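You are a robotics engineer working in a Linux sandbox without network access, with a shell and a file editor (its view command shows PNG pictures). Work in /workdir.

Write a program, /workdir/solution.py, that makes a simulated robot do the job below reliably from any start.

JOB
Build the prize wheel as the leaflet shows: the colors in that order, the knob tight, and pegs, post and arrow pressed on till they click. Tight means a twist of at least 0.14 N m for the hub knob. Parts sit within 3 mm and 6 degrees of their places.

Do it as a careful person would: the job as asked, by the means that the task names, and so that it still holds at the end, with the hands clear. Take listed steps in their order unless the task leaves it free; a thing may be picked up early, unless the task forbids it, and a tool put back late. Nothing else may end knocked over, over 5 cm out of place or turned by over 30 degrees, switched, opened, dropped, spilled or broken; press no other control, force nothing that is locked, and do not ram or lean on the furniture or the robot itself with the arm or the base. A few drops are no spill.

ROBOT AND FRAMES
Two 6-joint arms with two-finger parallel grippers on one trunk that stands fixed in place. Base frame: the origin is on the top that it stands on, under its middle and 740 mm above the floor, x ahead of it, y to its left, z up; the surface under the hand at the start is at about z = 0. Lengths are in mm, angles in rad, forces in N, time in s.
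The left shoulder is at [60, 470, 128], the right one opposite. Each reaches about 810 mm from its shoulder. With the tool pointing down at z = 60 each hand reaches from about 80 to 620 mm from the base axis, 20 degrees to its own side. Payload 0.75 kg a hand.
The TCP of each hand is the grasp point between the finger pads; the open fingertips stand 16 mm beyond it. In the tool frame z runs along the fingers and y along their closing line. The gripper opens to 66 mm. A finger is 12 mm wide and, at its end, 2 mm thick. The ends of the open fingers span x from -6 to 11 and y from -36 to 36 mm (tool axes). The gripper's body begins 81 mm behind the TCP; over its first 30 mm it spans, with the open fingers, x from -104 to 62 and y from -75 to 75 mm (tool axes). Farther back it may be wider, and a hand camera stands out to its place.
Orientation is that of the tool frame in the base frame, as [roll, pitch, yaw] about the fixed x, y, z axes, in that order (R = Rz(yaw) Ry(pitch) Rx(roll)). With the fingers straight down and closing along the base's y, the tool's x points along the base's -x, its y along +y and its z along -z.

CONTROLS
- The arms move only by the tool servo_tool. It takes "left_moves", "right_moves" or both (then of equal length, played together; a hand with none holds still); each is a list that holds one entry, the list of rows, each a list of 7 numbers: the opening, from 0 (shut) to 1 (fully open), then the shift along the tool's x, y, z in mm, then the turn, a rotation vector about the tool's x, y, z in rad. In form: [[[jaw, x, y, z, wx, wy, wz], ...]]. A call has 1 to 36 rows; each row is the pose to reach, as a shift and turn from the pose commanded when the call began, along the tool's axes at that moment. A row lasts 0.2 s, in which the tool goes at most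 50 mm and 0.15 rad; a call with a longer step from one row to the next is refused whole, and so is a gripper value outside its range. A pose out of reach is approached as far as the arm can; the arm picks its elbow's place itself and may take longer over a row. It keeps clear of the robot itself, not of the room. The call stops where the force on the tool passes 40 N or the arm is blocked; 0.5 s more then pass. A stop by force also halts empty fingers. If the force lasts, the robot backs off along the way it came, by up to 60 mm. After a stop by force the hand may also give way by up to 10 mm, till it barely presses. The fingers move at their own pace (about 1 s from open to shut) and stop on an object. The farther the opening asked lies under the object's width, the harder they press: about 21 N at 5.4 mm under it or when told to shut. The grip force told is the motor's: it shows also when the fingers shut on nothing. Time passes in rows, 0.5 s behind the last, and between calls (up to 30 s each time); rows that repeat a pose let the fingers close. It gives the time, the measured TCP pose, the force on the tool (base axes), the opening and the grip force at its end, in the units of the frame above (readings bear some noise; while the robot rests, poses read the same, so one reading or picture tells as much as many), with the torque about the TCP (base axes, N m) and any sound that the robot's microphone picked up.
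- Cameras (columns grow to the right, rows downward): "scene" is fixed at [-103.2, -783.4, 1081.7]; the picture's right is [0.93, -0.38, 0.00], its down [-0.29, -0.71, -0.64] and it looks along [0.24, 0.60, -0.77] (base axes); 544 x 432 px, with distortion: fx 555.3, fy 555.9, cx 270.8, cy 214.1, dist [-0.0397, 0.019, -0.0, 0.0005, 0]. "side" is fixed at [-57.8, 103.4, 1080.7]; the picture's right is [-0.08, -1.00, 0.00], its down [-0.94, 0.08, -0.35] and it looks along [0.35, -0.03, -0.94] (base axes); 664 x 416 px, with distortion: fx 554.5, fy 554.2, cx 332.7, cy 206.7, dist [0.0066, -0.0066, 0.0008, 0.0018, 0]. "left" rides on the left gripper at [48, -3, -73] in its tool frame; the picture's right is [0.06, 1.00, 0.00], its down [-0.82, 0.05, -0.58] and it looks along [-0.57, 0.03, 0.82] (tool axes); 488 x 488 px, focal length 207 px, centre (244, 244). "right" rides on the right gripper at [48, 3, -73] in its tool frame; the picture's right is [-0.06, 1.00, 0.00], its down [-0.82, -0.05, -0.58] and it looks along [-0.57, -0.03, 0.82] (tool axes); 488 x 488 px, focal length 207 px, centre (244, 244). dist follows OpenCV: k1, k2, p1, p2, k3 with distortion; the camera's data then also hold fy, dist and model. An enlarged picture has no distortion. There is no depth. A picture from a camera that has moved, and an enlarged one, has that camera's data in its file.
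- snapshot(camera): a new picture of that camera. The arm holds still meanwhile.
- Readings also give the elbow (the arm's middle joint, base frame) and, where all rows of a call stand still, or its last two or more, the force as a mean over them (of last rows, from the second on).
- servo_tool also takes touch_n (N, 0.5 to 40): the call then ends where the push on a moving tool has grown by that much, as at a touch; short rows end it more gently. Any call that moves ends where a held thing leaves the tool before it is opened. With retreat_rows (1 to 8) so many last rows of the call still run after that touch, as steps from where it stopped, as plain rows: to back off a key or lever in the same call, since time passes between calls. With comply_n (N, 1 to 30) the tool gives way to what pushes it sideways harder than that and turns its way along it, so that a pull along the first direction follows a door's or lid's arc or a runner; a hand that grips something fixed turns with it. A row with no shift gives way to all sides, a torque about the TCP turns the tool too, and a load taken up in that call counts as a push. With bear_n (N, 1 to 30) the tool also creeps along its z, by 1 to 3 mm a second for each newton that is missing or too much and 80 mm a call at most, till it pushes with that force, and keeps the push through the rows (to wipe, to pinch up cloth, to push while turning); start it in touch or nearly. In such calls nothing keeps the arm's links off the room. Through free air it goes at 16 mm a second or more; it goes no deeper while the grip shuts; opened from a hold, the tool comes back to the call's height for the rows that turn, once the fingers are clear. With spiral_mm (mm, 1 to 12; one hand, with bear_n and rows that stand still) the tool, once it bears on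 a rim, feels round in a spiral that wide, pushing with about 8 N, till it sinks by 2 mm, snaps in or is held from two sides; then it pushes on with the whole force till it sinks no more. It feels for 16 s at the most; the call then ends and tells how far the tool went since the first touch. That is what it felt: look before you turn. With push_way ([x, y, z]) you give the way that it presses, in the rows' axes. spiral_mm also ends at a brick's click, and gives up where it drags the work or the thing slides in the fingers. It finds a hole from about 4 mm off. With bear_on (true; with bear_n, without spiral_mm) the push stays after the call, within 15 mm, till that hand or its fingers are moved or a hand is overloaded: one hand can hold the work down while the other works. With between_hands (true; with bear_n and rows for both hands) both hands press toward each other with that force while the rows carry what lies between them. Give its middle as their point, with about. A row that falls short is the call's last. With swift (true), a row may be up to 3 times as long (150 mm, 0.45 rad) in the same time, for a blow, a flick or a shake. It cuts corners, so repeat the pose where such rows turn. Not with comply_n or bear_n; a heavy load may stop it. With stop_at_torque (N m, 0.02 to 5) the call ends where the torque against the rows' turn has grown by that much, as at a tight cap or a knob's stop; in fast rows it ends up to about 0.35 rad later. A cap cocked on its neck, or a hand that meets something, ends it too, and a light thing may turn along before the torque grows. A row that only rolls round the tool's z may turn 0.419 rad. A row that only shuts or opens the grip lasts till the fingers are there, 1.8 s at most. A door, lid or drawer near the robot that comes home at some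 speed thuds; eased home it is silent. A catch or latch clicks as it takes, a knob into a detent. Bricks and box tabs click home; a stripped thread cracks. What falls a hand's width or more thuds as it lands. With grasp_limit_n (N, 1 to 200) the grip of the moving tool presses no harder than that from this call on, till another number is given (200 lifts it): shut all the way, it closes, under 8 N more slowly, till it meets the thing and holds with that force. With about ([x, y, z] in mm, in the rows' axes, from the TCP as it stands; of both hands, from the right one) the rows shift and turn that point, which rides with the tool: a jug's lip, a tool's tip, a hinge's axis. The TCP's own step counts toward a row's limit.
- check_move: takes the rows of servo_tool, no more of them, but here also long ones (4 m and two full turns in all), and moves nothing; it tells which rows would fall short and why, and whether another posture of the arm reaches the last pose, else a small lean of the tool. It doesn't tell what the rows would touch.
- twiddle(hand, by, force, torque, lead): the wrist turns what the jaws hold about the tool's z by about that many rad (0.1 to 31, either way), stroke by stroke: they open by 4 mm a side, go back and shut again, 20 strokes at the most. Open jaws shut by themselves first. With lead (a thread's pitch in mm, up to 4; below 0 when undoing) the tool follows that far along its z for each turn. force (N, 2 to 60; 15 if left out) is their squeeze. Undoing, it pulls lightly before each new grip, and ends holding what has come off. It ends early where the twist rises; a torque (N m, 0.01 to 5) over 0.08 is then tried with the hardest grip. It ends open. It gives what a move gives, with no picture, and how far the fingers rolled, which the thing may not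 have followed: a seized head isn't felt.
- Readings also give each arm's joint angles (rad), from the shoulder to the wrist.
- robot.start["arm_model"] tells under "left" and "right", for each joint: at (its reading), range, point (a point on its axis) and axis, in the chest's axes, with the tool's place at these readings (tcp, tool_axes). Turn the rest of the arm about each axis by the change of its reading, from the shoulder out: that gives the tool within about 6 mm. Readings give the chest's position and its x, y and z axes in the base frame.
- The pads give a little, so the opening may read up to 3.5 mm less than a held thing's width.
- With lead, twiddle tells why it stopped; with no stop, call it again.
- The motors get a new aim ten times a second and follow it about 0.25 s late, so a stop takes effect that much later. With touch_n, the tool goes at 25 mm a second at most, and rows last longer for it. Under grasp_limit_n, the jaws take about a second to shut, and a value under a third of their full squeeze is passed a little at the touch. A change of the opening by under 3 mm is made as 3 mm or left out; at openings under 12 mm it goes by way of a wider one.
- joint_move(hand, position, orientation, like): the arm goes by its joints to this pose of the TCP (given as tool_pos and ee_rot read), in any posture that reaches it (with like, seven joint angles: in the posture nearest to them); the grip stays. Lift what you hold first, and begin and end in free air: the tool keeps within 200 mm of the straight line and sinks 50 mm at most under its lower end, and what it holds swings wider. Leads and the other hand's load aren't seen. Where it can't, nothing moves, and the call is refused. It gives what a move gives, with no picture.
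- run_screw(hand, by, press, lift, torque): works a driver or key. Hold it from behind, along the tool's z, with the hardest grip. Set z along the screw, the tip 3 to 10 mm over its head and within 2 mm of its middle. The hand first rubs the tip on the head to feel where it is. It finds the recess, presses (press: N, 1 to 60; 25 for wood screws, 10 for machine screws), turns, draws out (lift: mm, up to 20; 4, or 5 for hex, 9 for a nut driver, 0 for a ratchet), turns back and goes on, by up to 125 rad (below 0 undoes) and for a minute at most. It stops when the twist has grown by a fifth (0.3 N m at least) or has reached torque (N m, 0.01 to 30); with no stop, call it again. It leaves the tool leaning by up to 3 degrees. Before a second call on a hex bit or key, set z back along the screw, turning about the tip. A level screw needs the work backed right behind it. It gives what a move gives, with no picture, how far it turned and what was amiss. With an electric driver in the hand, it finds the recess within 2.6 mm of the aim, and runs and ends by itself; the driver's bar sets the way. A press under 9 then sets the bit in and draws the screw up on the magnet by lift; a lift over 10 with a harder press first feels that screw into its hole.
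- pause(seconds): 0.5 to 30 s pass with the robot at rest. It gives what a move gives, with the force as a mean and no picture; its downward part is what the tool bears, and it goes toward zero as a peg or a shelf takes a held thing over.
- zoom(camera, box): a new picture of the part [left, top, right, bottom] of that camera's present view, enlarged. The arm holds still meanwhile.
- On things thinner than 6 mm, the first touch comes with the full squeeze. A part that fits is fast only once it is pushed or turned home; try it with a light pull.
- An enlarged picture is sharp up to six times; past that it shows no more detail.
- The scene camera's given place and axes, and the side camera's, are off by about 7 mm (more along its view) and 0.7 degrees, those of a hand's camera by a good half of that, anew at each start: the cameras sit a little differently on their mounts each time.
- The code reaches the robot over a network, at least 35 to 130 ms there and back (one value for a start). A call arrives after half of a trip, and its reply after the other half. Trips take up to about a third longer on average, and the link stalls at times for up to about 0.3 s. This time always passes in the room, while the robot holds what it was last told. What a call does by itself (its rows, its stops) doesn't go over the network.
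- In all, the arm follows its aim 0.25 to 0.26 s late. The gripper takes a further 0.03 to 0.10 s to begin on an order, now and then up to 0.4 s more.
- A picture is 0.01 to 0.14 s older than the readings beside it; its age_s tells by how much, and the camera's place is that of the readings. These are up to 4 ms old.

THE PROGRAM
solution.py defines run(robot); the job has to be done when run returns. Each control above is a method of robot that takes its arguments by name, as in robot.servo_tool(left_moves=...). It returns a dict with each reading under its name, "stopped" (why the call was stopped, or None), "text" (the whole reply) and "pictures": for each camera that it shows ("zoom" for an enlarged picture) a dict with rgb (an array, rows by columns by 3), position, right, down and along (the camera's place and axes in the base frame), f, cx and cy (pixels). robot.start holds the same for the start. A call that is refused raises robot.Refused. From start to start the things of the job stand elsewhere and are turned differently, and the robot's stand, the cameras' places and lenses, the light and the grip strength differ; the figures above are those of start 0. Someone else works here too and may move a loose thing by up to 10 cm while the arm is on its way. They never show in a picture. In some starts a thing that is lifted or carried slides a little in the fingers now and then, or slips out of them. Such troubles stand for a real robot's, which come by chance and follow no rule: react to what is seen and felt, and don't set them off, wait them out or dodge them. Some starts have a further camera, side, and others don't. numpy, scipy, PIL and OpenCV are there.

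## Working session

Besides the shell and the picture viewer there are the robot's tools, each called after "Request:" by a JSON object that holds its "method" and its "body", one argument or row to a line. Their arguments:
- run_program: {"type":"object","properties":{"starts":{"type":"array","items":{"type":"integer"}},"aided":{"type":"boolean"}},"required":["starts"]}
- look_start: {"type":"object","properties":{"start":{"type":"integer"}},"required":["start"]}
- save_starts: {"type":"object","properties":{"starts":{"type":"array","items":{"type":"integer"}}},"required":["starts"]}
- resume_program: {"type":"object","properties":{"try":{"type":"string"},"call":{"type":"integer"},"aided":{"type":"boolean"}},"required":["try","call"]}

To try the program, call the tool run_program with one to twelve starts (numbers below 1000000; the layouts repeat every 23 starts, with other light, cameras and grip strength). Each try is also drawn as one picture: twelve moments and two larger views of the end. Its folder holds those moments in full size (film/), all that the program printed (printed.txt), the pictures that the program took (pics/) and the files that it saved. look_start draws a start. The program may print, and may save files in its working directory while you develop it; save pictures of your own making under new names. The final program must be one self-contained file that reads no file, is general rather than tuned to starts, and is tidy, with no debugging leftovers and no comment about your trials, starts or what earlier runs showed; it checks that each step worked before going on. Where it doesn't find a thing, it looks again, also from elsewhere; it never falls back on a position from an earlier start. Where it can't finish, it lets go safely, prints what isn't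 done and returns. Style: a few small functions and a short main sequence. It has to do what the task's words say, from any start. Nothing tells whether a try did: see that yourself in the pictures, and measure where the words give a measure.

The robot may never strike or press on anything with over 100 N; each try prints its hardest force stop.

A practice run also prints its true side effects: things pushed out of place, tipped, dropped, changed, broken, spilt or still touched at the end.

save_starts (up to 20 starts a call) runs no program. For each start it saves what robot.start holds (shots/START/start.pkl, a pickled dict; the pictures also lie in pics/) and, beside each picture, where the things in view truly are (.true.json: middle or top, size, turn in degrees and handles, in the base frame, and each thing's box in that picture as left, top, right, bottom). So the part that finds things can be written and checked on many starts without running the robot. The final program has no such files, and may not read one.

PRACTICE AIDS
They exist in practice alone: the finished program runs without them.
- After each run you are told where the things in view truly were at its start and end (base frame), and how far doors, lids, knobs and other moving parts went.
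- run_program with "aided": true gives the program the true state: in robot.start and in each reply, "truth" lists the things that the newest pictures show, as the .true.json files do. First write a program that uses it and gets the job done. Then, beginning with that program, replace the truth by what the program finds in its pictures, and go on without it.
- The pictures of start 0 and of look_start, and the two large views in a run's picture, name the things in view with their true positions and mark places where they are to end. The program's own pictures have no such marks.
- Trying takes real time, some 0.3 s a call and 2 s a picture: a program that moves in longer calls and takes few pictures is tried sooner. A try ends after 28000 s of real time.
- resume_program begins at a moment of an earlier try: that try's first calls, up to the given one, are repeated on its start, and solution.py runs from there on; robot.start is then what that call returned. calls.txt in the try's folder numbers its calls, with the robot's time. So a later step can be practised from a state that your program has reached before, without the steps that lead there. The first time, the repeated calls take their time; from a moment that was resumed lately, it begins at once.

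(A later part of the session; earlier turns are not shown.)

View /workdir/tmp/a.png

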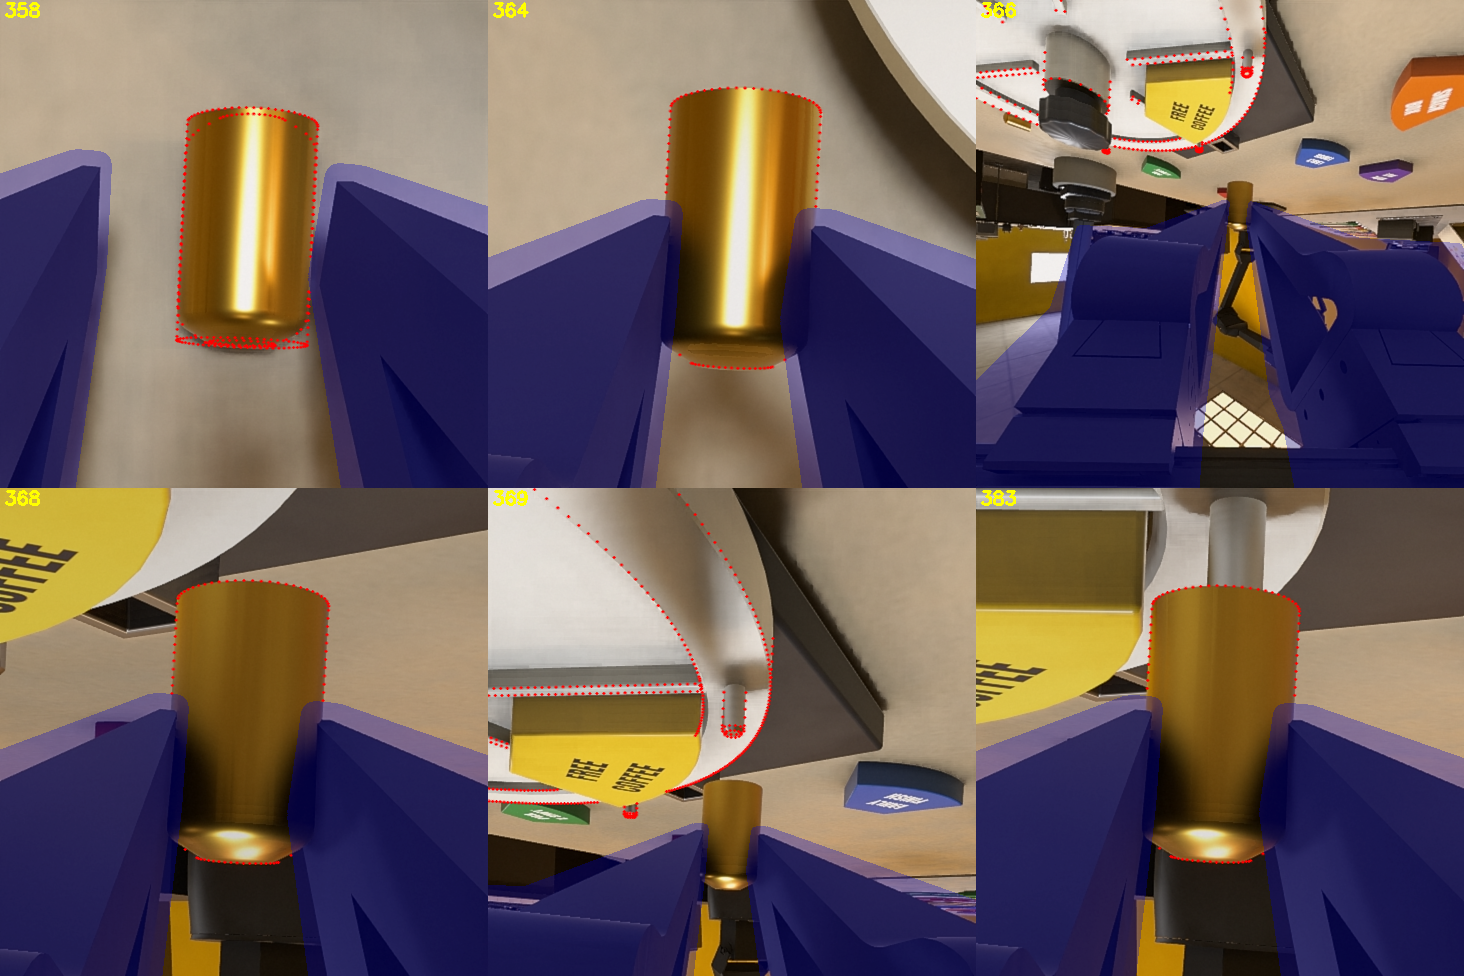

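```bash
cd /workdir && ls && wc -l src/*.py dev/*.py lab/*.py && cat build.sh resume.sh
```

```text
build.sh
dev
lab
mont.py
pics
resume.sh
runs
shots
solution.py
src
start0
sub.py
tmp
   101 src/a_geo.py
   123 src/b_shapes.py
   160 src/c_fit.py
    71 src/d_model.py
   180 src/e_arm.py
   201 src/f_find.py
   128 src/g_room.py
   107 src/h_plan.py
   148 src/i_bench.py
   161 src/j_hands.py
    43 src/k_steps.py
    26 dev/an.py
    82 dev/ba.py
    31 dev/ba2.py
    62 dev/base.py
    26 dev/e1.py
    39 dev/e10.py
    21 dev/e11.py
    23 dev/e12.py
    14 dev/e13.py
    12 dev/e14.py
    18 dev/e15.py
    23 dev/e16.py
    19 dev/e17.py
    10 dev/e18.py
    11 dev/e19.py
    28 dev/e2.py
    18 dev/e3.py
    36 dev/e4.py
    41 dev/e5.py
    50 dev/e9.py
    46 dev/edge.py
    13 dev/km.py
    46 dev/km2.py
    49 dev/tap.py
    13 lab/body.py
    44 lab/c1.py
    18 lab/c2.py
     9 lab/c3.py
     8 lab/d1.py
    27 lab/fing.py
    26 lab/fing2.py
    17 lab/g1.py
   125 lab/g2.py
    11 lab/g3.py
    10 lab/g4.py
    16 lab/g5.py
    25 lab/g6.py
    22 lab/g7.py
    15 lab/g8.py
    23 lab/lag.py
    14 lab/leaf.py
    60 lab/lib.py
    42 lab/p1.py
    11 lab/p2.py
     5 lab/refit.py
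    12 lab/show.py
     8 lab/sp.py
     9 lab/sp2.py
    31 lab/sp3.py
     6 lab/st2.py
    15 lab/st3.py
     9 lab/st4.py
    20 lab/stiff.py
     7 lab/tr2.py
     5 lab/trace.py
  2830 total
#!/bin/sh
# usage: build.sh [dev files...]
cat src/*.py "$@" > solution.py && python3 -c "import ast;ast.parse(open('solution.py').read())"
#!/bin/sh
# usage: resume.sh run_dir call dev_file : builds solution.py that restores the checkpoint (dev_file defines go(bench))
python3 - "$@" <<'PY'
import sys,base64,glob
d=sorted(glob.glob('/workdir/runs/%s*'%sys.argv[1]))[0]
open('/workdir/tmp/res.py','w').write('BLOB=%r\ndef run(robot):\n    go(restore(robot,BLOB))\n'%base64.b64encode(open('%s/ck_%s.pkl'%(d,sys.argv[2]),'rb').read()))
print(d.split('/')[-1])
PY
./build.sh dev/tap.py $3 tmp/res.py
```

```bash
cd /workdir && cat src/a_geo.py src/b_shapes.py src/c_fit.py
```

```text
"""Builds the prize wheel: bearing, disc, knob, wedges, pegs, post and arrow, in the leaflet's order."""
import itertools

import cv2
import numpy as np
from scipy import ndimage, optimize
from scipy.spatial.transform import Rotation

# ---------------------------------------------------------------- poses (4 x 4 matrices, mm and rad)

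X, Y, Z = np.eye(3)


class Trouble(Exception):
    """A step did not work out."""


def pose(place=(0, 0, 0), turn=(0, 0, 0)):
    out = np.eye(4)
    out[:3, :3] = cv2.Rodrigues(np.array(turn, float))[0]
    out[:3, 3] = place
    return out


def inv(t):
    return np.linalg.inv(t)


def turn_of(t):
    return Rotation.from_matrix(t[:3, :3]).as_rotvec()


def yaw_of(t):
    return np.arctan2(t[1, 0], t[0, 0])


def flat(x, y, yaw=0.0, z=0.0):
    return pose((x, y, z), Z * yaw)


def apply(t, points):
    return np.asarray(points, float) @ t[:3, :3].T + t[:3, 3]


def nudge(t, step):
    """The pose shifted by step[:3] and turned by step[3:] about its own origin, in base axes."""
    out = pose(turn=step[3:]) @ t
    out[:3, 3] = t[:3, 3] + step[:3]
    return out


def gap(a, b):
    """The step that nudges pose a to pose b."""
    return np.r_[b[:3, 3] - a[:3, 3], turn_of(b @ inv(a))]


def raised(t, height):
    return pose(Z * height) @ t


def wrap(angle, period=2 * np.pi):
    return (angle + period / 2) % period - period / 2


def norm(v):
    return np.linalg.norm(v, axis=-1)


# ---------------------------------------------------------------- the arm's kinematics

SIDE = {"left": 1, "right": -1}
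UPPER, FORE, HAND = np.array([60.0, 0, 300]), 300.0, 199.7
LIMITS = np.array([[-3.05, -1.81, 0.03, -3.05, -1.83, -3.05], [3.05, 1.22, 3.10, 3.05, 2.19, 3.05]])
FLANGE = pose(turn=Y * np.pi / 2)
DOWN = pose(turn=Y * np.pi)
CAMERA = {"left": pose((47.7, -2.9, -72.6), (-0.4903, -0.4619, 1.4598)),
          "right": pose((47.7, 2.9, -72.6), (-0.4697, -0.4979, 1.5746))}


def shoulder(name):
    return np.array([60.0, 470 * SIDE[name], 128])


def forward(name, q):
    t = pose(shoulder(name), Z * q[0]) @ pose(turn=Y * q[1]) @ pose(UPPER, Y * (q[2] - np.pi / 2))
    return t @ pose(X * FORE, X * q[3]) @ pose(turn=Y * q[4]) @ pose(X * HAND, X * q[5]) @ FLANGE


def backward(name, t):
    """The joint angles, elbow up, that give this tool pose; None out of reach."""
    wrist = t[:3, 3] - t[:3, 2] * HAND - shoulder(name)
    span, upper = norm(wrist), norm(UPPER)
    if not 20 < span < upper + FORE - 0.01:
        return None
    heading, rise = np.arctan2(wrist[1], wrist[0]), np.arcsin(wrist[2] / span)
    first = rise + np.arccos((upper ** 2 + span ** 2 - FORE ** 2) / (2 * upper * span))
    second = rise - np.arccos((FORE ** 2 + span ** 2 - upper ** 2) / (2 * FORE * span))
    lean = np.arctan2(UPPER[2], UPPER[0]) - first
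    m = (pose(turn=Z * heading) @ pose(turn=-Y * second)).T @ t @ FLANGE.T
    return np.array([heading, lean, np.pi / 2 - lean - second, np.arctan2(m[1, 0], -m[2, 0]),
                     np.arccos(np.clip(m[0, 0], -1, 1)), np.arctan2(m[0, 1], m[0, 2])])


# ---------------------------------------------------------------- the shapes of the parts

class Prism:
    """A convex outline drawn up from one height to another. A hole shows only its mouth."""

    def __init__(self, outline, low, high, hole=False, top=True, foot=True):
        self.corners, self.low, self.high = np.array(outline, float), low, high
        self.hole, self.hides, self.top, self.foot = hole, not hole, top, foot
        sides = np.roll(self.corners, -1, 0) - self.corners
        self.lengths = norm(sides)
        self.ways = sides / self.lengths[:, None]
        self.normals = self.ways[:, ::-1] * [1, -1]
        self.sharp = (self.ways * np.roll(self.ways, 1, 0)).sum(1) < 0.8

    @property
    def points(self):
        return np.concatenate([np.insert(self.corners, 2, z, 1) for z in (self.low, self.high)])

    def edges(self, eye, step):
        facing = ((eye[:2] - self.corners) * self.normals).sum(1) > 0
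        ends = np.r_[0, np.cumsum(self.lengths)]
        count = max(12, int(ends[-1] / step))
        run = (np.arange(count) + 0.5) * ends[-1] / count
        side = np.searchsorted(ends, run) - 1
        rim = self.corners[side] + self.ways[side] * (run - ends[side])[:, None]
        wall = facing[side] & (not self.hole)
        top, bottom = (wall | (eye[2] > self.high)) & self.top, (wall & self.foot) | (eye[2] < self.low)
        points = [np.insert(rim[top], 2, self.high, 1), np.insert(rim[bottom], 2, self.low, 1)]
        ways = [np.insert(self.ways[side][shown], 2, 0, 1) for shown in (top, bottom)]
        count = 0 if self.hole else int((self.high - self.low) / step)
        heights = self.low + (np.arange(count) + 0.5) * (self.high - self.low) / max(count, 1)
        for corner in self.corners[(facing != np.roll(facing, 1)) | (facing & self.sharp)]:
            points.append(np.c_[np.tile(corner, (count, 1)), heights])
            ways.append(np.tile(Z, (count, 1)))
        return np.concatenate(points), np.concatenate(ways)

    def depths(self, points):
        """How far the points lie outside each face."""
        return np.c_[points[:, :2] @ self.normals.T - (self.normals * self.corners).sum(1),
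                     points[:, 2] - self.high, self.low - points[:, 2]]

    def blocks(self, eye, points):
        near = self.depths(points) + 0.25
        change = self.depths(eye[None]) + 0.25 - near
        crossing = -near / np.where(abs(change) < 1e-9, 1e-9, change)
        return np.where(change < 0, crossing, 0).max(1).clip(0) < np.where(change >= 0, crossing, 1).min(1).clip(None, 1)


def ring(radius, count, phase=0.0):
    angles = phase + np.arange(count) * 2 * np.pi / count
    return np.c_[np.cos(angles), np.sin(angles)] * radius


def circle(radius, centre=(0, 0)):
    return ring(radius, 96 if radius > 50 else 40) + centre


def box(length, width, centre=(0, 0)):
    return np.array([[1, -1], [1, 1], [-1, 1], [-1, -1]]) * [length / 2, width / 2] + centre


def mouth(radius, height, centre=(0, 0)):
    return Prism(circle(radius, centre), height, height, hole=True)


def turned(outline, angle):
    return np.asarray(outline) @ pose(turn=Z * angle)[:2, :2].T


class Dome:
    """The rounded end of a body of revolution, given as (radius, height) pairs."""
    hides = False

    def __init__(self, profile):
        self.points = np.concatenate([np.insert(circle(radius), 2, z, 1) for radius, z in profile])
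        self.foot = profile[0][1]

    def edges(self, eye, step):
        rays = self.points - eye
        axes = np.linalg.svd(rays.mean(0)[None])[2]
        seen = rays @ axes[1:].T / (rays @ axes[:1].T)
        hull = self.points[cv2.convexHull(seen.astype(np.float32), returnPoints=False)[:, 0]]
        ways = np.roll(hull, -1, 0) - hull
        middles = hull + ways / 2
        keep = middles[:, 2] > self.foot + 0.01
        return middles[keep], ways[keep] / norm(ways[keep])[:, None]


def wedge_outline():
    arc = np.linspace(-0.496, 0.496, 13)
    return np.r_[[[33.4, -16.6]], np.c_[np.cos(arc), np.sin(arc)] * 84.5, [[33.4, 16.6]]] - (WEDGE_RADIUS, 0)


SIXTH = np.pi / 3
PLATE_TOP, AXLE, SOCKET = 18.0, (-37.7, 0), (94.8, 0)
POCKET_FLOOR, RIM_TOP, STUDS, WEDGE_RADIUS = 7.2, 12.0, ring(94, 6), 59.0
SHAPES = {
    "base": [Prism(box(245, 170), 3.5, PLATE_TOP, foot=False),
             Prism(circle(5, AXLE), PLATE_TOP, 61), Prism(circle(4, AXLE), 61, 72.3, foot=False),
             Prism(box(28.6, 22.4, SOCKET), PLATE_TOP, 32.7), Prism(box(21.2, 15.4, SOCKET), PLATE_TOP, 32.7, hole=True)],
    "bearing": [Prism(circle(16), 0, 12), mouth(6.8, 12)],
    "disc": [Prism(circle(102), 0, 10.5, top=False, foot=False), mouth(102, RIM_TOP), mouth(86, 10.5),
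             Prism(circle(15), POCKET_FLOOR, 30.2, foot=False), mouth(5.3, 30.2),
             *(Prism(turned(box(56, 3.4, (58, 0)), k * SIXTH), POCKET_FLOOR, 11.6, foot=False) for k in range(6)),
             *(Prism(circle(2.5, stud), RIM_TOP, 21.4, foot=False) for stud in STUDS), *(mouth(1.9, 22.3, stud) for stud in STUDS)],
    "knob": [Prism(circle(16.3), 8.3, 21.2), Prism(circle(10.3), 0, 8.3, foot=False)],
    "wedge": [Prism(wedge_outline(), 0, 14)],
    "peg": [Prism(circle(6.5), 0, 19, top=False), Dome([(6.5, 19), (6.3, 19.9), (5.6, 20.7), (3.6, 22)]), mouth(3.2, 0)],
    "post": [Prism(box(19.3, 13.8), 0, 54.5), Prism(box(7.5, 4.8), 54.5, 62.5, foot=False)],
    "arrow": [Prism(box(21.7, 15.7), 0, 12.4), Prism(box(18.4, 9, (20, 0)), 0, 8),
              Prism([[29.2, -12], [56, 0], [29.2, 12]], 0, 8.2)],
    "leaflet": [Prism(box(301, 424, (150.5, 0)), -3, 0, foot=False), mouth(35, 0, (48, -90))]}
LYING = pose((-11, 0, 6.5), Y * np.pi / 2)
LEANING = pose((0, 0, 4.5), -Y * np.pi / 3)
FINGER = [(16, -1.4, 8.3, 0, 2), (-38, -27, 22, 4.5, 23), (-51, -33, 31, 5.5, 27), (-62, -25, 24, 6, 27), (-81, -25, 24, 6, 30)]


def finger_pieces(width):
    """Convex pieces of both fingers in the tool frame. FINGER lists sections: z, x from and to, y from and to."""
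    return [np.array([(x, side * (width / 2 + y), z) for z, *spans in sections for x in spans[:2] for y in spans[2:]])
            for side in (1, -1) for sections in zip(FINGER, FINGER[1:])]


# ---------------------------------------------------------------- pictures, and fitting shapes to their edges

class View:
    """A hand camera's picture, with the camera's pose and the mask of the hand's own fingers."""

    def __init__(self, picture, arm, width):
        self.rgb = picture["rgb"]
        self.smooth = cv2.GaussianBlur(np.sqrt(self.rgb.astype(np.float32) + 8) * 20, (0, 0), 0.7)
        self.focal, self.centre = picture["f"], np.array([picture["cx"], picture["cy"]])
        axes = np.array([picture["right"], picture["down"], picture["along"]]).T
        self.camera = pose(picture["position"], Rotation.from_matrix(axes).as_rotvec())
        self.arm, self.width, self.q = arm, width, backward(arm, self.camera @ inv(CAMERA[arm]))
        self.free = np.ones(self.rgb.shape[:2], np.uint8)

    @property
    def eye(self):
        return self.camera[:3, 3]

    def pixel(self, points):
        local = apply(inv(self.camera), points)
        return local[..., :2] / np.maximum(local[..., 2:], 1e-3) * self.focal + self.centre

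    def on_level(self, pixels, height):
        """The points at this height that the pixels show."""
        rays = np.insert((np.asarray(pixels, float) - self.centre) / self.focal, 2, 1, -1) @ self.camera[:3, :3].T
        return self.eye + rays * ((height - self.eye[2]) / np.minimum(rays[..., 2:], -1e-3))

    def sees(self, points):
        return self.sample(self.free, self.pixel(points)[None], cv2.BORDER_CONSTANT)[0] > 0

    def sample(self, image, pixels, border=cv2.BORDER_REPLICATE):
        grid = np.clip(pixels - 0.5, -1e4, 1e4).astype(np.float32)
        return cv2.remap(image, grid[..., 0], grid[..., 1], cv2.INTER_LINEAR, borderMode=border)

    def cover(self, mask, points, margin):
        """Takes a convex thing out of a mask, with a margin in pixels."""
        points = points[apply(inv(self.camera), points)[:, 2] > 2]
        if len(points) > 2:
            hull = cv2.convexHull(np.clip(self.pixel(points), -2e4, 2e4).astype(np.int32))
            cv2.fillConvexPoly(mask, hull, 0)
            cv2.polylines(mask, [hull], True, 0, 2 * margin)

    def place(self, model, margin=2):
        """Sets the camera's pose by an arm's model and masks the fingers."""
        tool = model.tool(self.q)
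        self.camera = tool @ model.mount
        self.free[:] = 1
        for piece in finger_pieces(self.width):
            self.cover(self.free, apply(tool, piece), int(margin * self.focal / 207 + 0.5))

    def colours(self, points):
        """The colours at those of the points that are in view."""
        return self.sample(self.rgb, self.pixel(points)[None])[0][self.sees(points)]

    def edges_near(self, pixels, normals, reach):
        """The offsets along the normals, and the strengths, of the three strongest edges within reach."""
        steps = np.arange(-reach - 1.5, reach + 1.6, 0.5)
        line = pixels[:, None] + normals[:, None] * steps[:, None]
        along = normals[:, None, ::-1] * [1, -1]
        profile = sum(self.sample(self.smooth, line + along * k) for k in (-2.4, -1.2, 0, 1.2, 2.4)) / 5
        slope = norm(profile[:, 2:] - profile[:, :-2])
        peaks = np.where((slope[:, 1:-1] >= slope[:, :-2]) & (slope[:, 1:-1] > slope[:, 2:]), slope[:, 1:-1], 0)
        best, rows = np.argsort(-peaks, 1)[:, :3], np.arange(len(pixels))[:, None]
        before, top, after = (slope[rows, best + k] for k in range(3))
        return steps[best + 2] + 0.25 * (before - after) / np.minimum(before - 2 * top + after, -1e-6), peaks[rows, best]


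def visible_edges(view, shape, where, others=()):
    """Points on the edges of a shape that the view shows, and their directions, in the shape's frame."""
    eye = apply(inv(where), view.eye)
    step = max(0.7, 5 * norm(eye) / view.focal)
    points, ways = (np.concatenate(a) for a in zip(*(prism.edges(eye, step) for prism in shape)))
    seen = view.sees(apply(where, points))
    for solid, place in [(shape, where), *others]:
        back = inv(place)
        for prism in solid:
            if prism.hides and seen.any():
                seen[seen] = ~prism.blocks(apply(back, view.eye), apply(back @ where, points[seen]))
    return points[seen], ways[seen]


class Fit:
    """A fitted pose, the information on it, and the number and share of edge points that support it."""

    def __init__(self, where, info, count, total):
        self.pose, self.info, self.count, self.share = where, info, count, count / max(total, 1)
        self.score = count - 2 * (total - count)


def fit(views, shape, guess, slack, reach, others=(), pivot=None):
    """Moves a shape from its guessed pose till its edges lie on the views' edges.

    slack: how far it may be off, as standard deviations of a nudge (or of a step along and about the pivot's axes);
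    reach: how far to seek edges, in mm."""
    where, lever = guess, np.eye(6)
    if pivot is not None:
        lever[:3, 3:] = np.cross(np.eye(3), pivot[:3, 3] - guess[:3, 3]).T
        lever = np.kron(np.eye(2), pivot[:3, :3].T) @ lever
    prior = lever.T @ np.diag(1 / np.square(slack)) @ lever
    info, count, total = np.zeros((6, 6)), 0, 0
    for shrink in (1, 0.6, 0.35, 0.2, 0.1, 0):
        found = []
        for view in views:
            points, ways = visible_edges(view, shape, where, others)
            if len(points):
                scale = view.focal / np.median(norm(apply(where, points) - view.eye))
                width = max(2.0, max(shrink * reach, 0.7) * scale)
                pixels = view.pixel(apply(where, points))
                normals = (view.pixel(apply(where, points + ways * 0.1)) - pixels)[:, ::-1] * [1, -1]
                normals /= norm(normals)[:, None] + 1e-9
                found.append((view, points, pixels, normals, width, *view.edges_near(pixels, normals, width)))
        for _ in range(4):
            info, pull, count, total = np.zeros((6, 6)), np.zeros(6), 0, 0
            for view, points, pixels, normals, width, offsets, strengths in found:
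                world = apply(where, points)
                local = apply(inv(view.camera), world)
                misses = offsets - ((view.pixel(world) - pixels) * normals).sum(1)[:, None]
                weights = np.clip(strengths / 6 - 0.3, 0, 1) * np.sqrt(strengths / (strengths[:, :1] + 1e-6))
                weights = weights / (1 + (misses / max(0.7, width / 3)) ** 2) ** 2
                pick = np.arange(len(points)), weights.argmax(1)
                slope = np.c_[normals, -(normals * local[:, :2]).sum(1) / local[:, 2]] * view.focal / local[:, 2:]
                slope = slope @ view.camera[:3, :3].T
                jacobian = np.c_[slope, np.cross(world - where[:3, 3], slope)]
                weight = weights[pick] / max(0.7, width / 3) ** 2
                info += jacobian.T @ (jacobian * weight[:, None])
                pull += jacobian.T @ (weight * misses[pick])
                count += ((abs(misses) < 0.6 * width) & (strengths > 3)).any(1).sum()
                total += len(points)
            where = nudge(where, np.linalg.solve(info + prior, pull + prior @ gap(where, guess)))
    return Fit(where, info, count, total)


def best_spin(views, solids, others):
    """The turn of the first solid about its z, with the other solids riding on it, that lays their edges best on the views'."""
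    angles, hub = np.arange(-SIXTH / 2, SIXTH / 2, 0.004), solids[0][1]
    turns, scores = np.array([hub @ flat(0, 0, angle) @ inv(hub) for angle in angles]), np.zeros(len(angles))
    for view, solid in itertools.product(views, solids):
        points, ways = visible_edges(view, *solid, [other for other in solids + others if other is not solid])
        if len(points):
            pixels, ahead = (view.pixel(np.array([apply(where, p) for where in turns @ solid[1]])) for p in (points, points + ways))
            across = (ahead - pixels)[..., ::-1] * [1, -1]
            across *= np.maximum(0.4, 1 / (norm(across)[..., None] + 1e-9))
            slopes = norm(view.sample(view.smooth, pixels + across) - view.sample(view.smooth, pixels - across))
            scores += (slopes / (slopes + 12)).sum(1)
    return turns[ndimage.gaussian_filter1d(scores, 1).argmax()]


def fit_part(views, kind, guess, slack, reach, others=(), pivot=None, riders=()):
    """Fits a part. The disc is fitted by its round edges, then spun into place with the riders on it, then fitted whole."""
    def carried(where):
        return [(solid, where @ place) for solid, place in riders]

    shape = SHAPES[kind]
    if kind != "disc":
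        return fit(views, shape, guess, slack, reach, [*others, *carried(guess)], pivot)
    where = fit(views, shape[:5], guess, slack, reach, [*others, *carried(guess)], pivot).pose
    where = best_spin(views, [(shape, where), *carried(where)], list(others)) @ where
    return fit(views, shape, where, slack, 1.2, [*others, *carried(where)], pivot)
```

```bash
cd /workdir && cat src/d_model.py src/e_arm.py
```

```text
# ---------------------------------------------------------------- where an arm truly is

class Model:
    """An arm's errors: joint offsets, sag of shoulder and elbow, the place of its foot and camera, its fingers' length."""

    SPREAD = np.repeat([0.035, 0.012, 4.0, 0.008, 4.0, 0.009], [6, 2, 3, 3, 3, 3])

    def __init__(self, name):
        self.name, self.errors, self.longer = name, np.zeros(len(self.SPREAD)), 0.0

    @property
    def mount(self):
        return pose(-Z * self.longer) @ nudge(CAMERA[self.name], self.errors[14:])

    def tool(self, q):
        q = q + self.errors[:6] + np.r_[0, self.errors[6:8] * (q[1:3] - (0.4, 1.0)), 0, 0, 0]
        return self.foot() @ forward(self.name, q) @ pose(Z * self.longer)

    def foot(self):
        return pose(shoulder(self.name) + self.errors[8:11], self.errors[11:14]) @ pose(-shoulder(self.name))

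    def joints(self, tool):
        """The joint readings at which the tool truly has this pose; None out of reach."""
        q = backward(self.name, inv(self.foot()) @ tool @ pose(-Z * self.longer))
        if q is not None:
            q = q - self.errors[:6]
            q[1:3] = (q[1:3] + self.errors[6:8] * (0.4, 1.0)) / (1 + self.errors[6:8])
        return q


class Sighting:
    """Where a thing that lies still was seen, in the frame of the camera that saw it."""

    def __init__(self, view, key, found):
        self.arm, self.q, self.key, self.seen = view.arm, view.q, key, inv(view.camera) @ found.pose
        axes = np.kron(np.eye(2), found.pose[:3, :3])
        spread = axes.T @ inv(found.info + np.diag([1e-3] * 3 + [10.0] * 3)) @ axes
        self.weight = np.linalg.cholesky(inv(spread + np.diag([0.25] * 3 + [0.0012] * 3) ** 2)).T

    def miss(self, model, where):
        off = inv(model.tool(self.q) @ model.mount @ self.seen) @ where
        return self.weight @ np.r_[off[:3, 3], cv2.Rodrigues(off[:3, :3])[0][:, 0]]


def adjust(models, sightings, places):
    """Fits the arms' errors and the flat places of the things to the sightings; returns the new places."""
    size, first = len(Model.SPREAD), len(models) * len(Model.SPREAD)
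    x = np.concatenate([model.errors / Model.SPREAD for model in models.values()] +
                       [[*place[:2, 3], yaw_of(place)] for place in places])
    prior = np.diag(np.where(np.arange(len(x)) < first, 1.0, 1e-9))

    def miss(sighting, values):
        models[sighting.arm].errors = values[:size] * Model.SPREAD
        return sighting.miss(models[sighting.arm], flat(*values[size:]))

    for scale in (30, 20, 12, 8, 5, 4, 3, 3):
        info, pull = prior.copy(), -prior @ x * (np.arange(len(x)) < first)
        for sighting in sightings:
            own = np.r_[size * list(models).index(sighting.arm) + np.arange(size), first + 3 * sighting.key + np.arange(3)]
            now = miss(sighting, x[own])
            slopes = np.array([miss(sighting, x[own] + step) - now for step in np.eye(size + 3) * 1e-4]) * 1e4
            weight = 1 / (1 + (norm(now) / scale) ** 2)
            info[np.ix_(own, own)] += weight * slopes @ slopes.T
            pull[own] -= weight * slopes @ now
        x += np.linalg.solve(info, pull)
    for model, errors in zip(models.values(), x[:first].reshape(-1, size)):
        model.errors = errors * Model.SPREAD
    dbg('sigma', np.sqrt(np.diag(inv(info)))[:first].reshape(2, -1)[:, 14:17] * 4)  #D
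    return [flat(*place) for place in x[first:].reshape(-1, 3)]


# ---------------------------------------------------------------- moving one arm

OPEN = 66.0
STIFFNESS = np.array([43, 265, 227, 10.4, 37, 10.4]) * 1000


def between(a, b, share):
    return nudge(a, gap(a, b) * share)


def eased(count):
    """Shares of a way, for so many rows, that start and end gently."""
    t = np.arange(1, count + 1) / count
    return (t + t * t * (3 - 2 * t)) / 2


def jacobian(name, q):
    return np.array([gap(forward(name, q), forward(name, q + step)) for step in np.eye(6) * 1e-4]).T * 1e4


def joint_line(name, start, end, pace):
    """Joint angles from one posture to another, by about so many mm a row."""
    length = max(norm(gap(forward(name, start), forward(name, end))[:3]), abs(end - start).max() * 350)
    return [start + (end - start) * share for share in eased(int(length / pace) + 2)]


def lag(name, q):
    """How far each joint sags beyond its command, and how far friction keeps it behind."""
    tool, heading = forward(name, q), pose(turn=Z * q[0])
    elbow = apply(pose(turn=Y * q[1]), UPPER)[0]
    load = (0.75 * elbow + heading[:3, 0] @ (1.25 * (tool[:3, 3] - shoulder(name)) + (72 - 1.25 * HAND) * tool[:3, 2])) / 100
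    wrist = np.cross(Z, tool[:3, 2]) @ (heading @ pose(turn=Y * (q[1] + q[2] - np.pi / 2)) @ pose(turn=X * q[3]))[:3, :2]
    return np.r_[0, 2.1 + 2.9 * load, 6, 6.2 * wrist, 0] / 1000, np.array([2.7, 9.4 + 1.4 * load, 7, 3, 3, 4]) / 1000


class Arm:
    """An arm, led by its joint angles so that their sag and friction can be made up for."""

    def __init__(self, robot, name):
        self.robot, self.name, self.model = robot, name, Model(name)
        self.jaw, self.held, self.carried = OPEN, None, None
        self.note(robot.start)
        self.relax()

    def note(self, reply):
        turn = Rotation.from_euler("xyz", reply[self.name + "_ee_rot"]).as_rotvec()
        self.q = backward(self.name, pose(reply[self.name + "_tool_pos"], turn))
        self.width, self.reply = reply[self.name + "_gripper_width"], reply
        return reply

    @property
    def tool(self):
        return self.model.tool(self.q)

    @property
    def load(self):
        """Points on the held thing, in the tool frame."""
        return np.concatenate([apply(self.carried, prism.points) for prism in self.held.shape]) if self.held else np.zeros((0, 3))

    def command(self, push=0.0):
        """The pose to command so that the joints come to their goal and the tool pushes down with so many N."""
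        sag, band = lag(self.name, self.goal)
        give = -push * jacobian(self.name, self.goal)[2] / STIFFNESS if push else 0
        return forward(self.name, self.goal - sag + self.lean * band + self.trim + give)

    def relax(self):
        """Commands the pose that just holds the arm where it is."""
        self.goal, self.lean, self.trim = self.q, np.zeros(6), np.zeros(6)
        self.aim = self.command()
        angles = Rotation.from_matrix(self.aim[:3, :3]).as_euler("xyz")
        self.note(self.robot.joint_move(hand=self.name, position=self.aim[:3, 3].tolist(), orientation=angles.tolist(),
                                        like=[float(angle) for angle in self.reply[self.name + "_joint angles"]]))

    def follow(self, aims, **options):
        """Plays commanded poses as rows."""
        rows, start = [], self.aim
        for aim in aims:
            step = gap(self.aim, aim)
            rolls = norm(step[:3]) < 1e-6 and norm(np.cross(step[3:], aim[:3, 2])) < 1e-6
            count = int(max(norm(step[:3]) / 48, norm(step[3:]) / (0.41 if rolls else 0.14))) + 1
            rows += [between(self.aim, aim, (k + 1) / count) for k in range(count)]
            self.aim = aim
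        while rows:
            steps = list(itertools.takewhile(lambda step: norm(turn_of(step)) < 2.2, inv(start) @ rows[:36]))
            moves = [[self.jaw / OPEN, *step[:3, 3].tolist(), *turn_of(step).tolist()] for step in steps]
            start, rows = rows[len(steps) - 1], rows[len(steps):]
            stopped = self.note(self.robot.servo_tool(**{self.name + "_moves": [moves]}, **options))["stopped"]
            if stopped:
                self.relax()
                raise Trouble(f"the {self.name} arm {stopped}")

    def play(self, path, rest=1):
        """Follows a path of joint angles, after taking up the joints' slack."""
        if any(q is None for q in path):
            raise Trouble(f"a way leads out of the {self.name} arm's reach")
        ahead = path[min(2, len(path) - 1)] - self.goal
        self.lean = np.where(abs(ahead) > 0.003, 0.7 * np.sign(ahead), self.lean)
        aims = [self.command()]
        for q in path:
            self.trim *= np.exp(-abs(q - self.goal).max() / 0.3)
            self.goal, self.lean = q, np.clip(self.lean + (q - self.goal) / 0.002, -1, 1)
            aims.append(self.command())
        self.follow(aims + aims[-1:] * rest)

    def glide(self, tool, pace=5.0):
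        """Moves the tool along a straight line, by so many mm a row."""
        start = self.model.tool(self.goal)
        step = gap(start, tool)
        count = int(max(norm(step[:3]), 150 * norm(step[3:])) / pace) + 2
        self.play([self.model.joints(between(start, tool, share)) for share in eased(count)])

    def steps_to(self, tool, point):
        """The steps of shoulder and wrist that bring a point on the tool to where this pose has it, and how each moves it."""
        slopes = jacobian(self.name, self.q)[:, [1, 3, 4]]
        slopes = slopes[:3] + np.cross(slopes[3:].T, self.tool[:3, :3] @ point).T
        steps = np.linalg.solve(slopes.T @ slopes + np.eye(3) * 200, slopes.T @ (apply(tool, point) - apply(self.tool, point)))
        return steps, (slopes * steps).T

    def hover(self, tool, point, tolerance):
        """Stops a few mm over a pose and trims the wrist, so that a dip leads a point on the tool to its place there."""
        self.glide(raised(tool, 3.5), 4)
        self.lean[:] = 0
        band, last, sunk = lag(self.name, self.q)[1][3:5] * 0.6, np.zeros(2), False
        for _ in range(24):
            steps, moves = self.steps_to(tool, point)
            depth = -moves[0, 2]
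            if depth < 0.5 or (depth > 7 and not sunk):
                self.dip(min(depth - 3.5, 8))
                self.lean[:], sunk = 0, depth > 7 or sunk
            elif norm(moves[1] + moves[2]) < tolerance:
                break
            else:
                step = np.clip(steps[1:], -0.02, 0.02) * (norm(moves[1:]) > 0.2)
                way = np.where(step, np.sign(step), last)
                self.trim[3:5] += step * 0.8 + (way - last) * band
                last = way
                self.follow([self.command()] * 2)
        self.trim[3:5] -= last * band
        dbg('hover', _, depth, moves[1] + moves[2])  #D

    def sink(self, tool, point):
        """Dips from a hover to its pose."""
        for least in (0, 1):
            depth = (apply(self.tool, point) - apply(tool, point))[2]
            if depth > least:
                self.dip(min(depth, 7))
        dbg('sink', apply(self.tool, point) - apply(tool, point))  #D

    def dip(self, depth):
        """Lowers the tool a little by the shoulder alone, which keeps the other joints still."""
        step = np.eye(6)[1] * depth / -jacobian(self.name, self.goal)[2, 1]
        self.play([self.goal + step * share for share in np.linspace(0, 1, int(abs(depth) / 1.5) + 2)[1:]], 2)

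    def roll(self, angle, pace=0.4, push=0.0, **options):
        """Turns the last joint to an angle, by so many rad a row."""
        aims, start = [self.command(push)], self.goal
        for value in np.linspace(start[5], angle, int(abs(angle - start[5]) / pace) + 2)[1:]:
            self.goal = np.r_[start[:5], value]
            aims.append(self.command(push))
        self.follow(aims + aims[-1:] * 2, **options)

    def grip(self, opening, **options):
        self.jaw = float(np.clip(opening, 0, OPEN))
        self.follow([self.aim] * 3, **options)

    def look(self, centre=None, size=0):
        """A picture; with a centre, an enlarged one that spans so many mm around it."""
        if centre is None:
            picture = self.robot.snapshot(camera=self.name)["pictures"][self.name]
        else:
            local = apply(inv(self.tool @ self.model.mount), centre)
            half = float(np.clip(size / 2 / local[2] * 207, 41, 240))
            middle = np.clip(local[:2] / local[2] * 207 + 244, half, 488 - half)
            corners = np.r_[middle - half, middle + half].round().astype(int).tolist()
            picture = self.robot.zoom(camera=self.name, box=corners)["pictures"]["zoom"]
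        view = View(picture, self.name, self.width)
        view.place(self.model)
        return view
```

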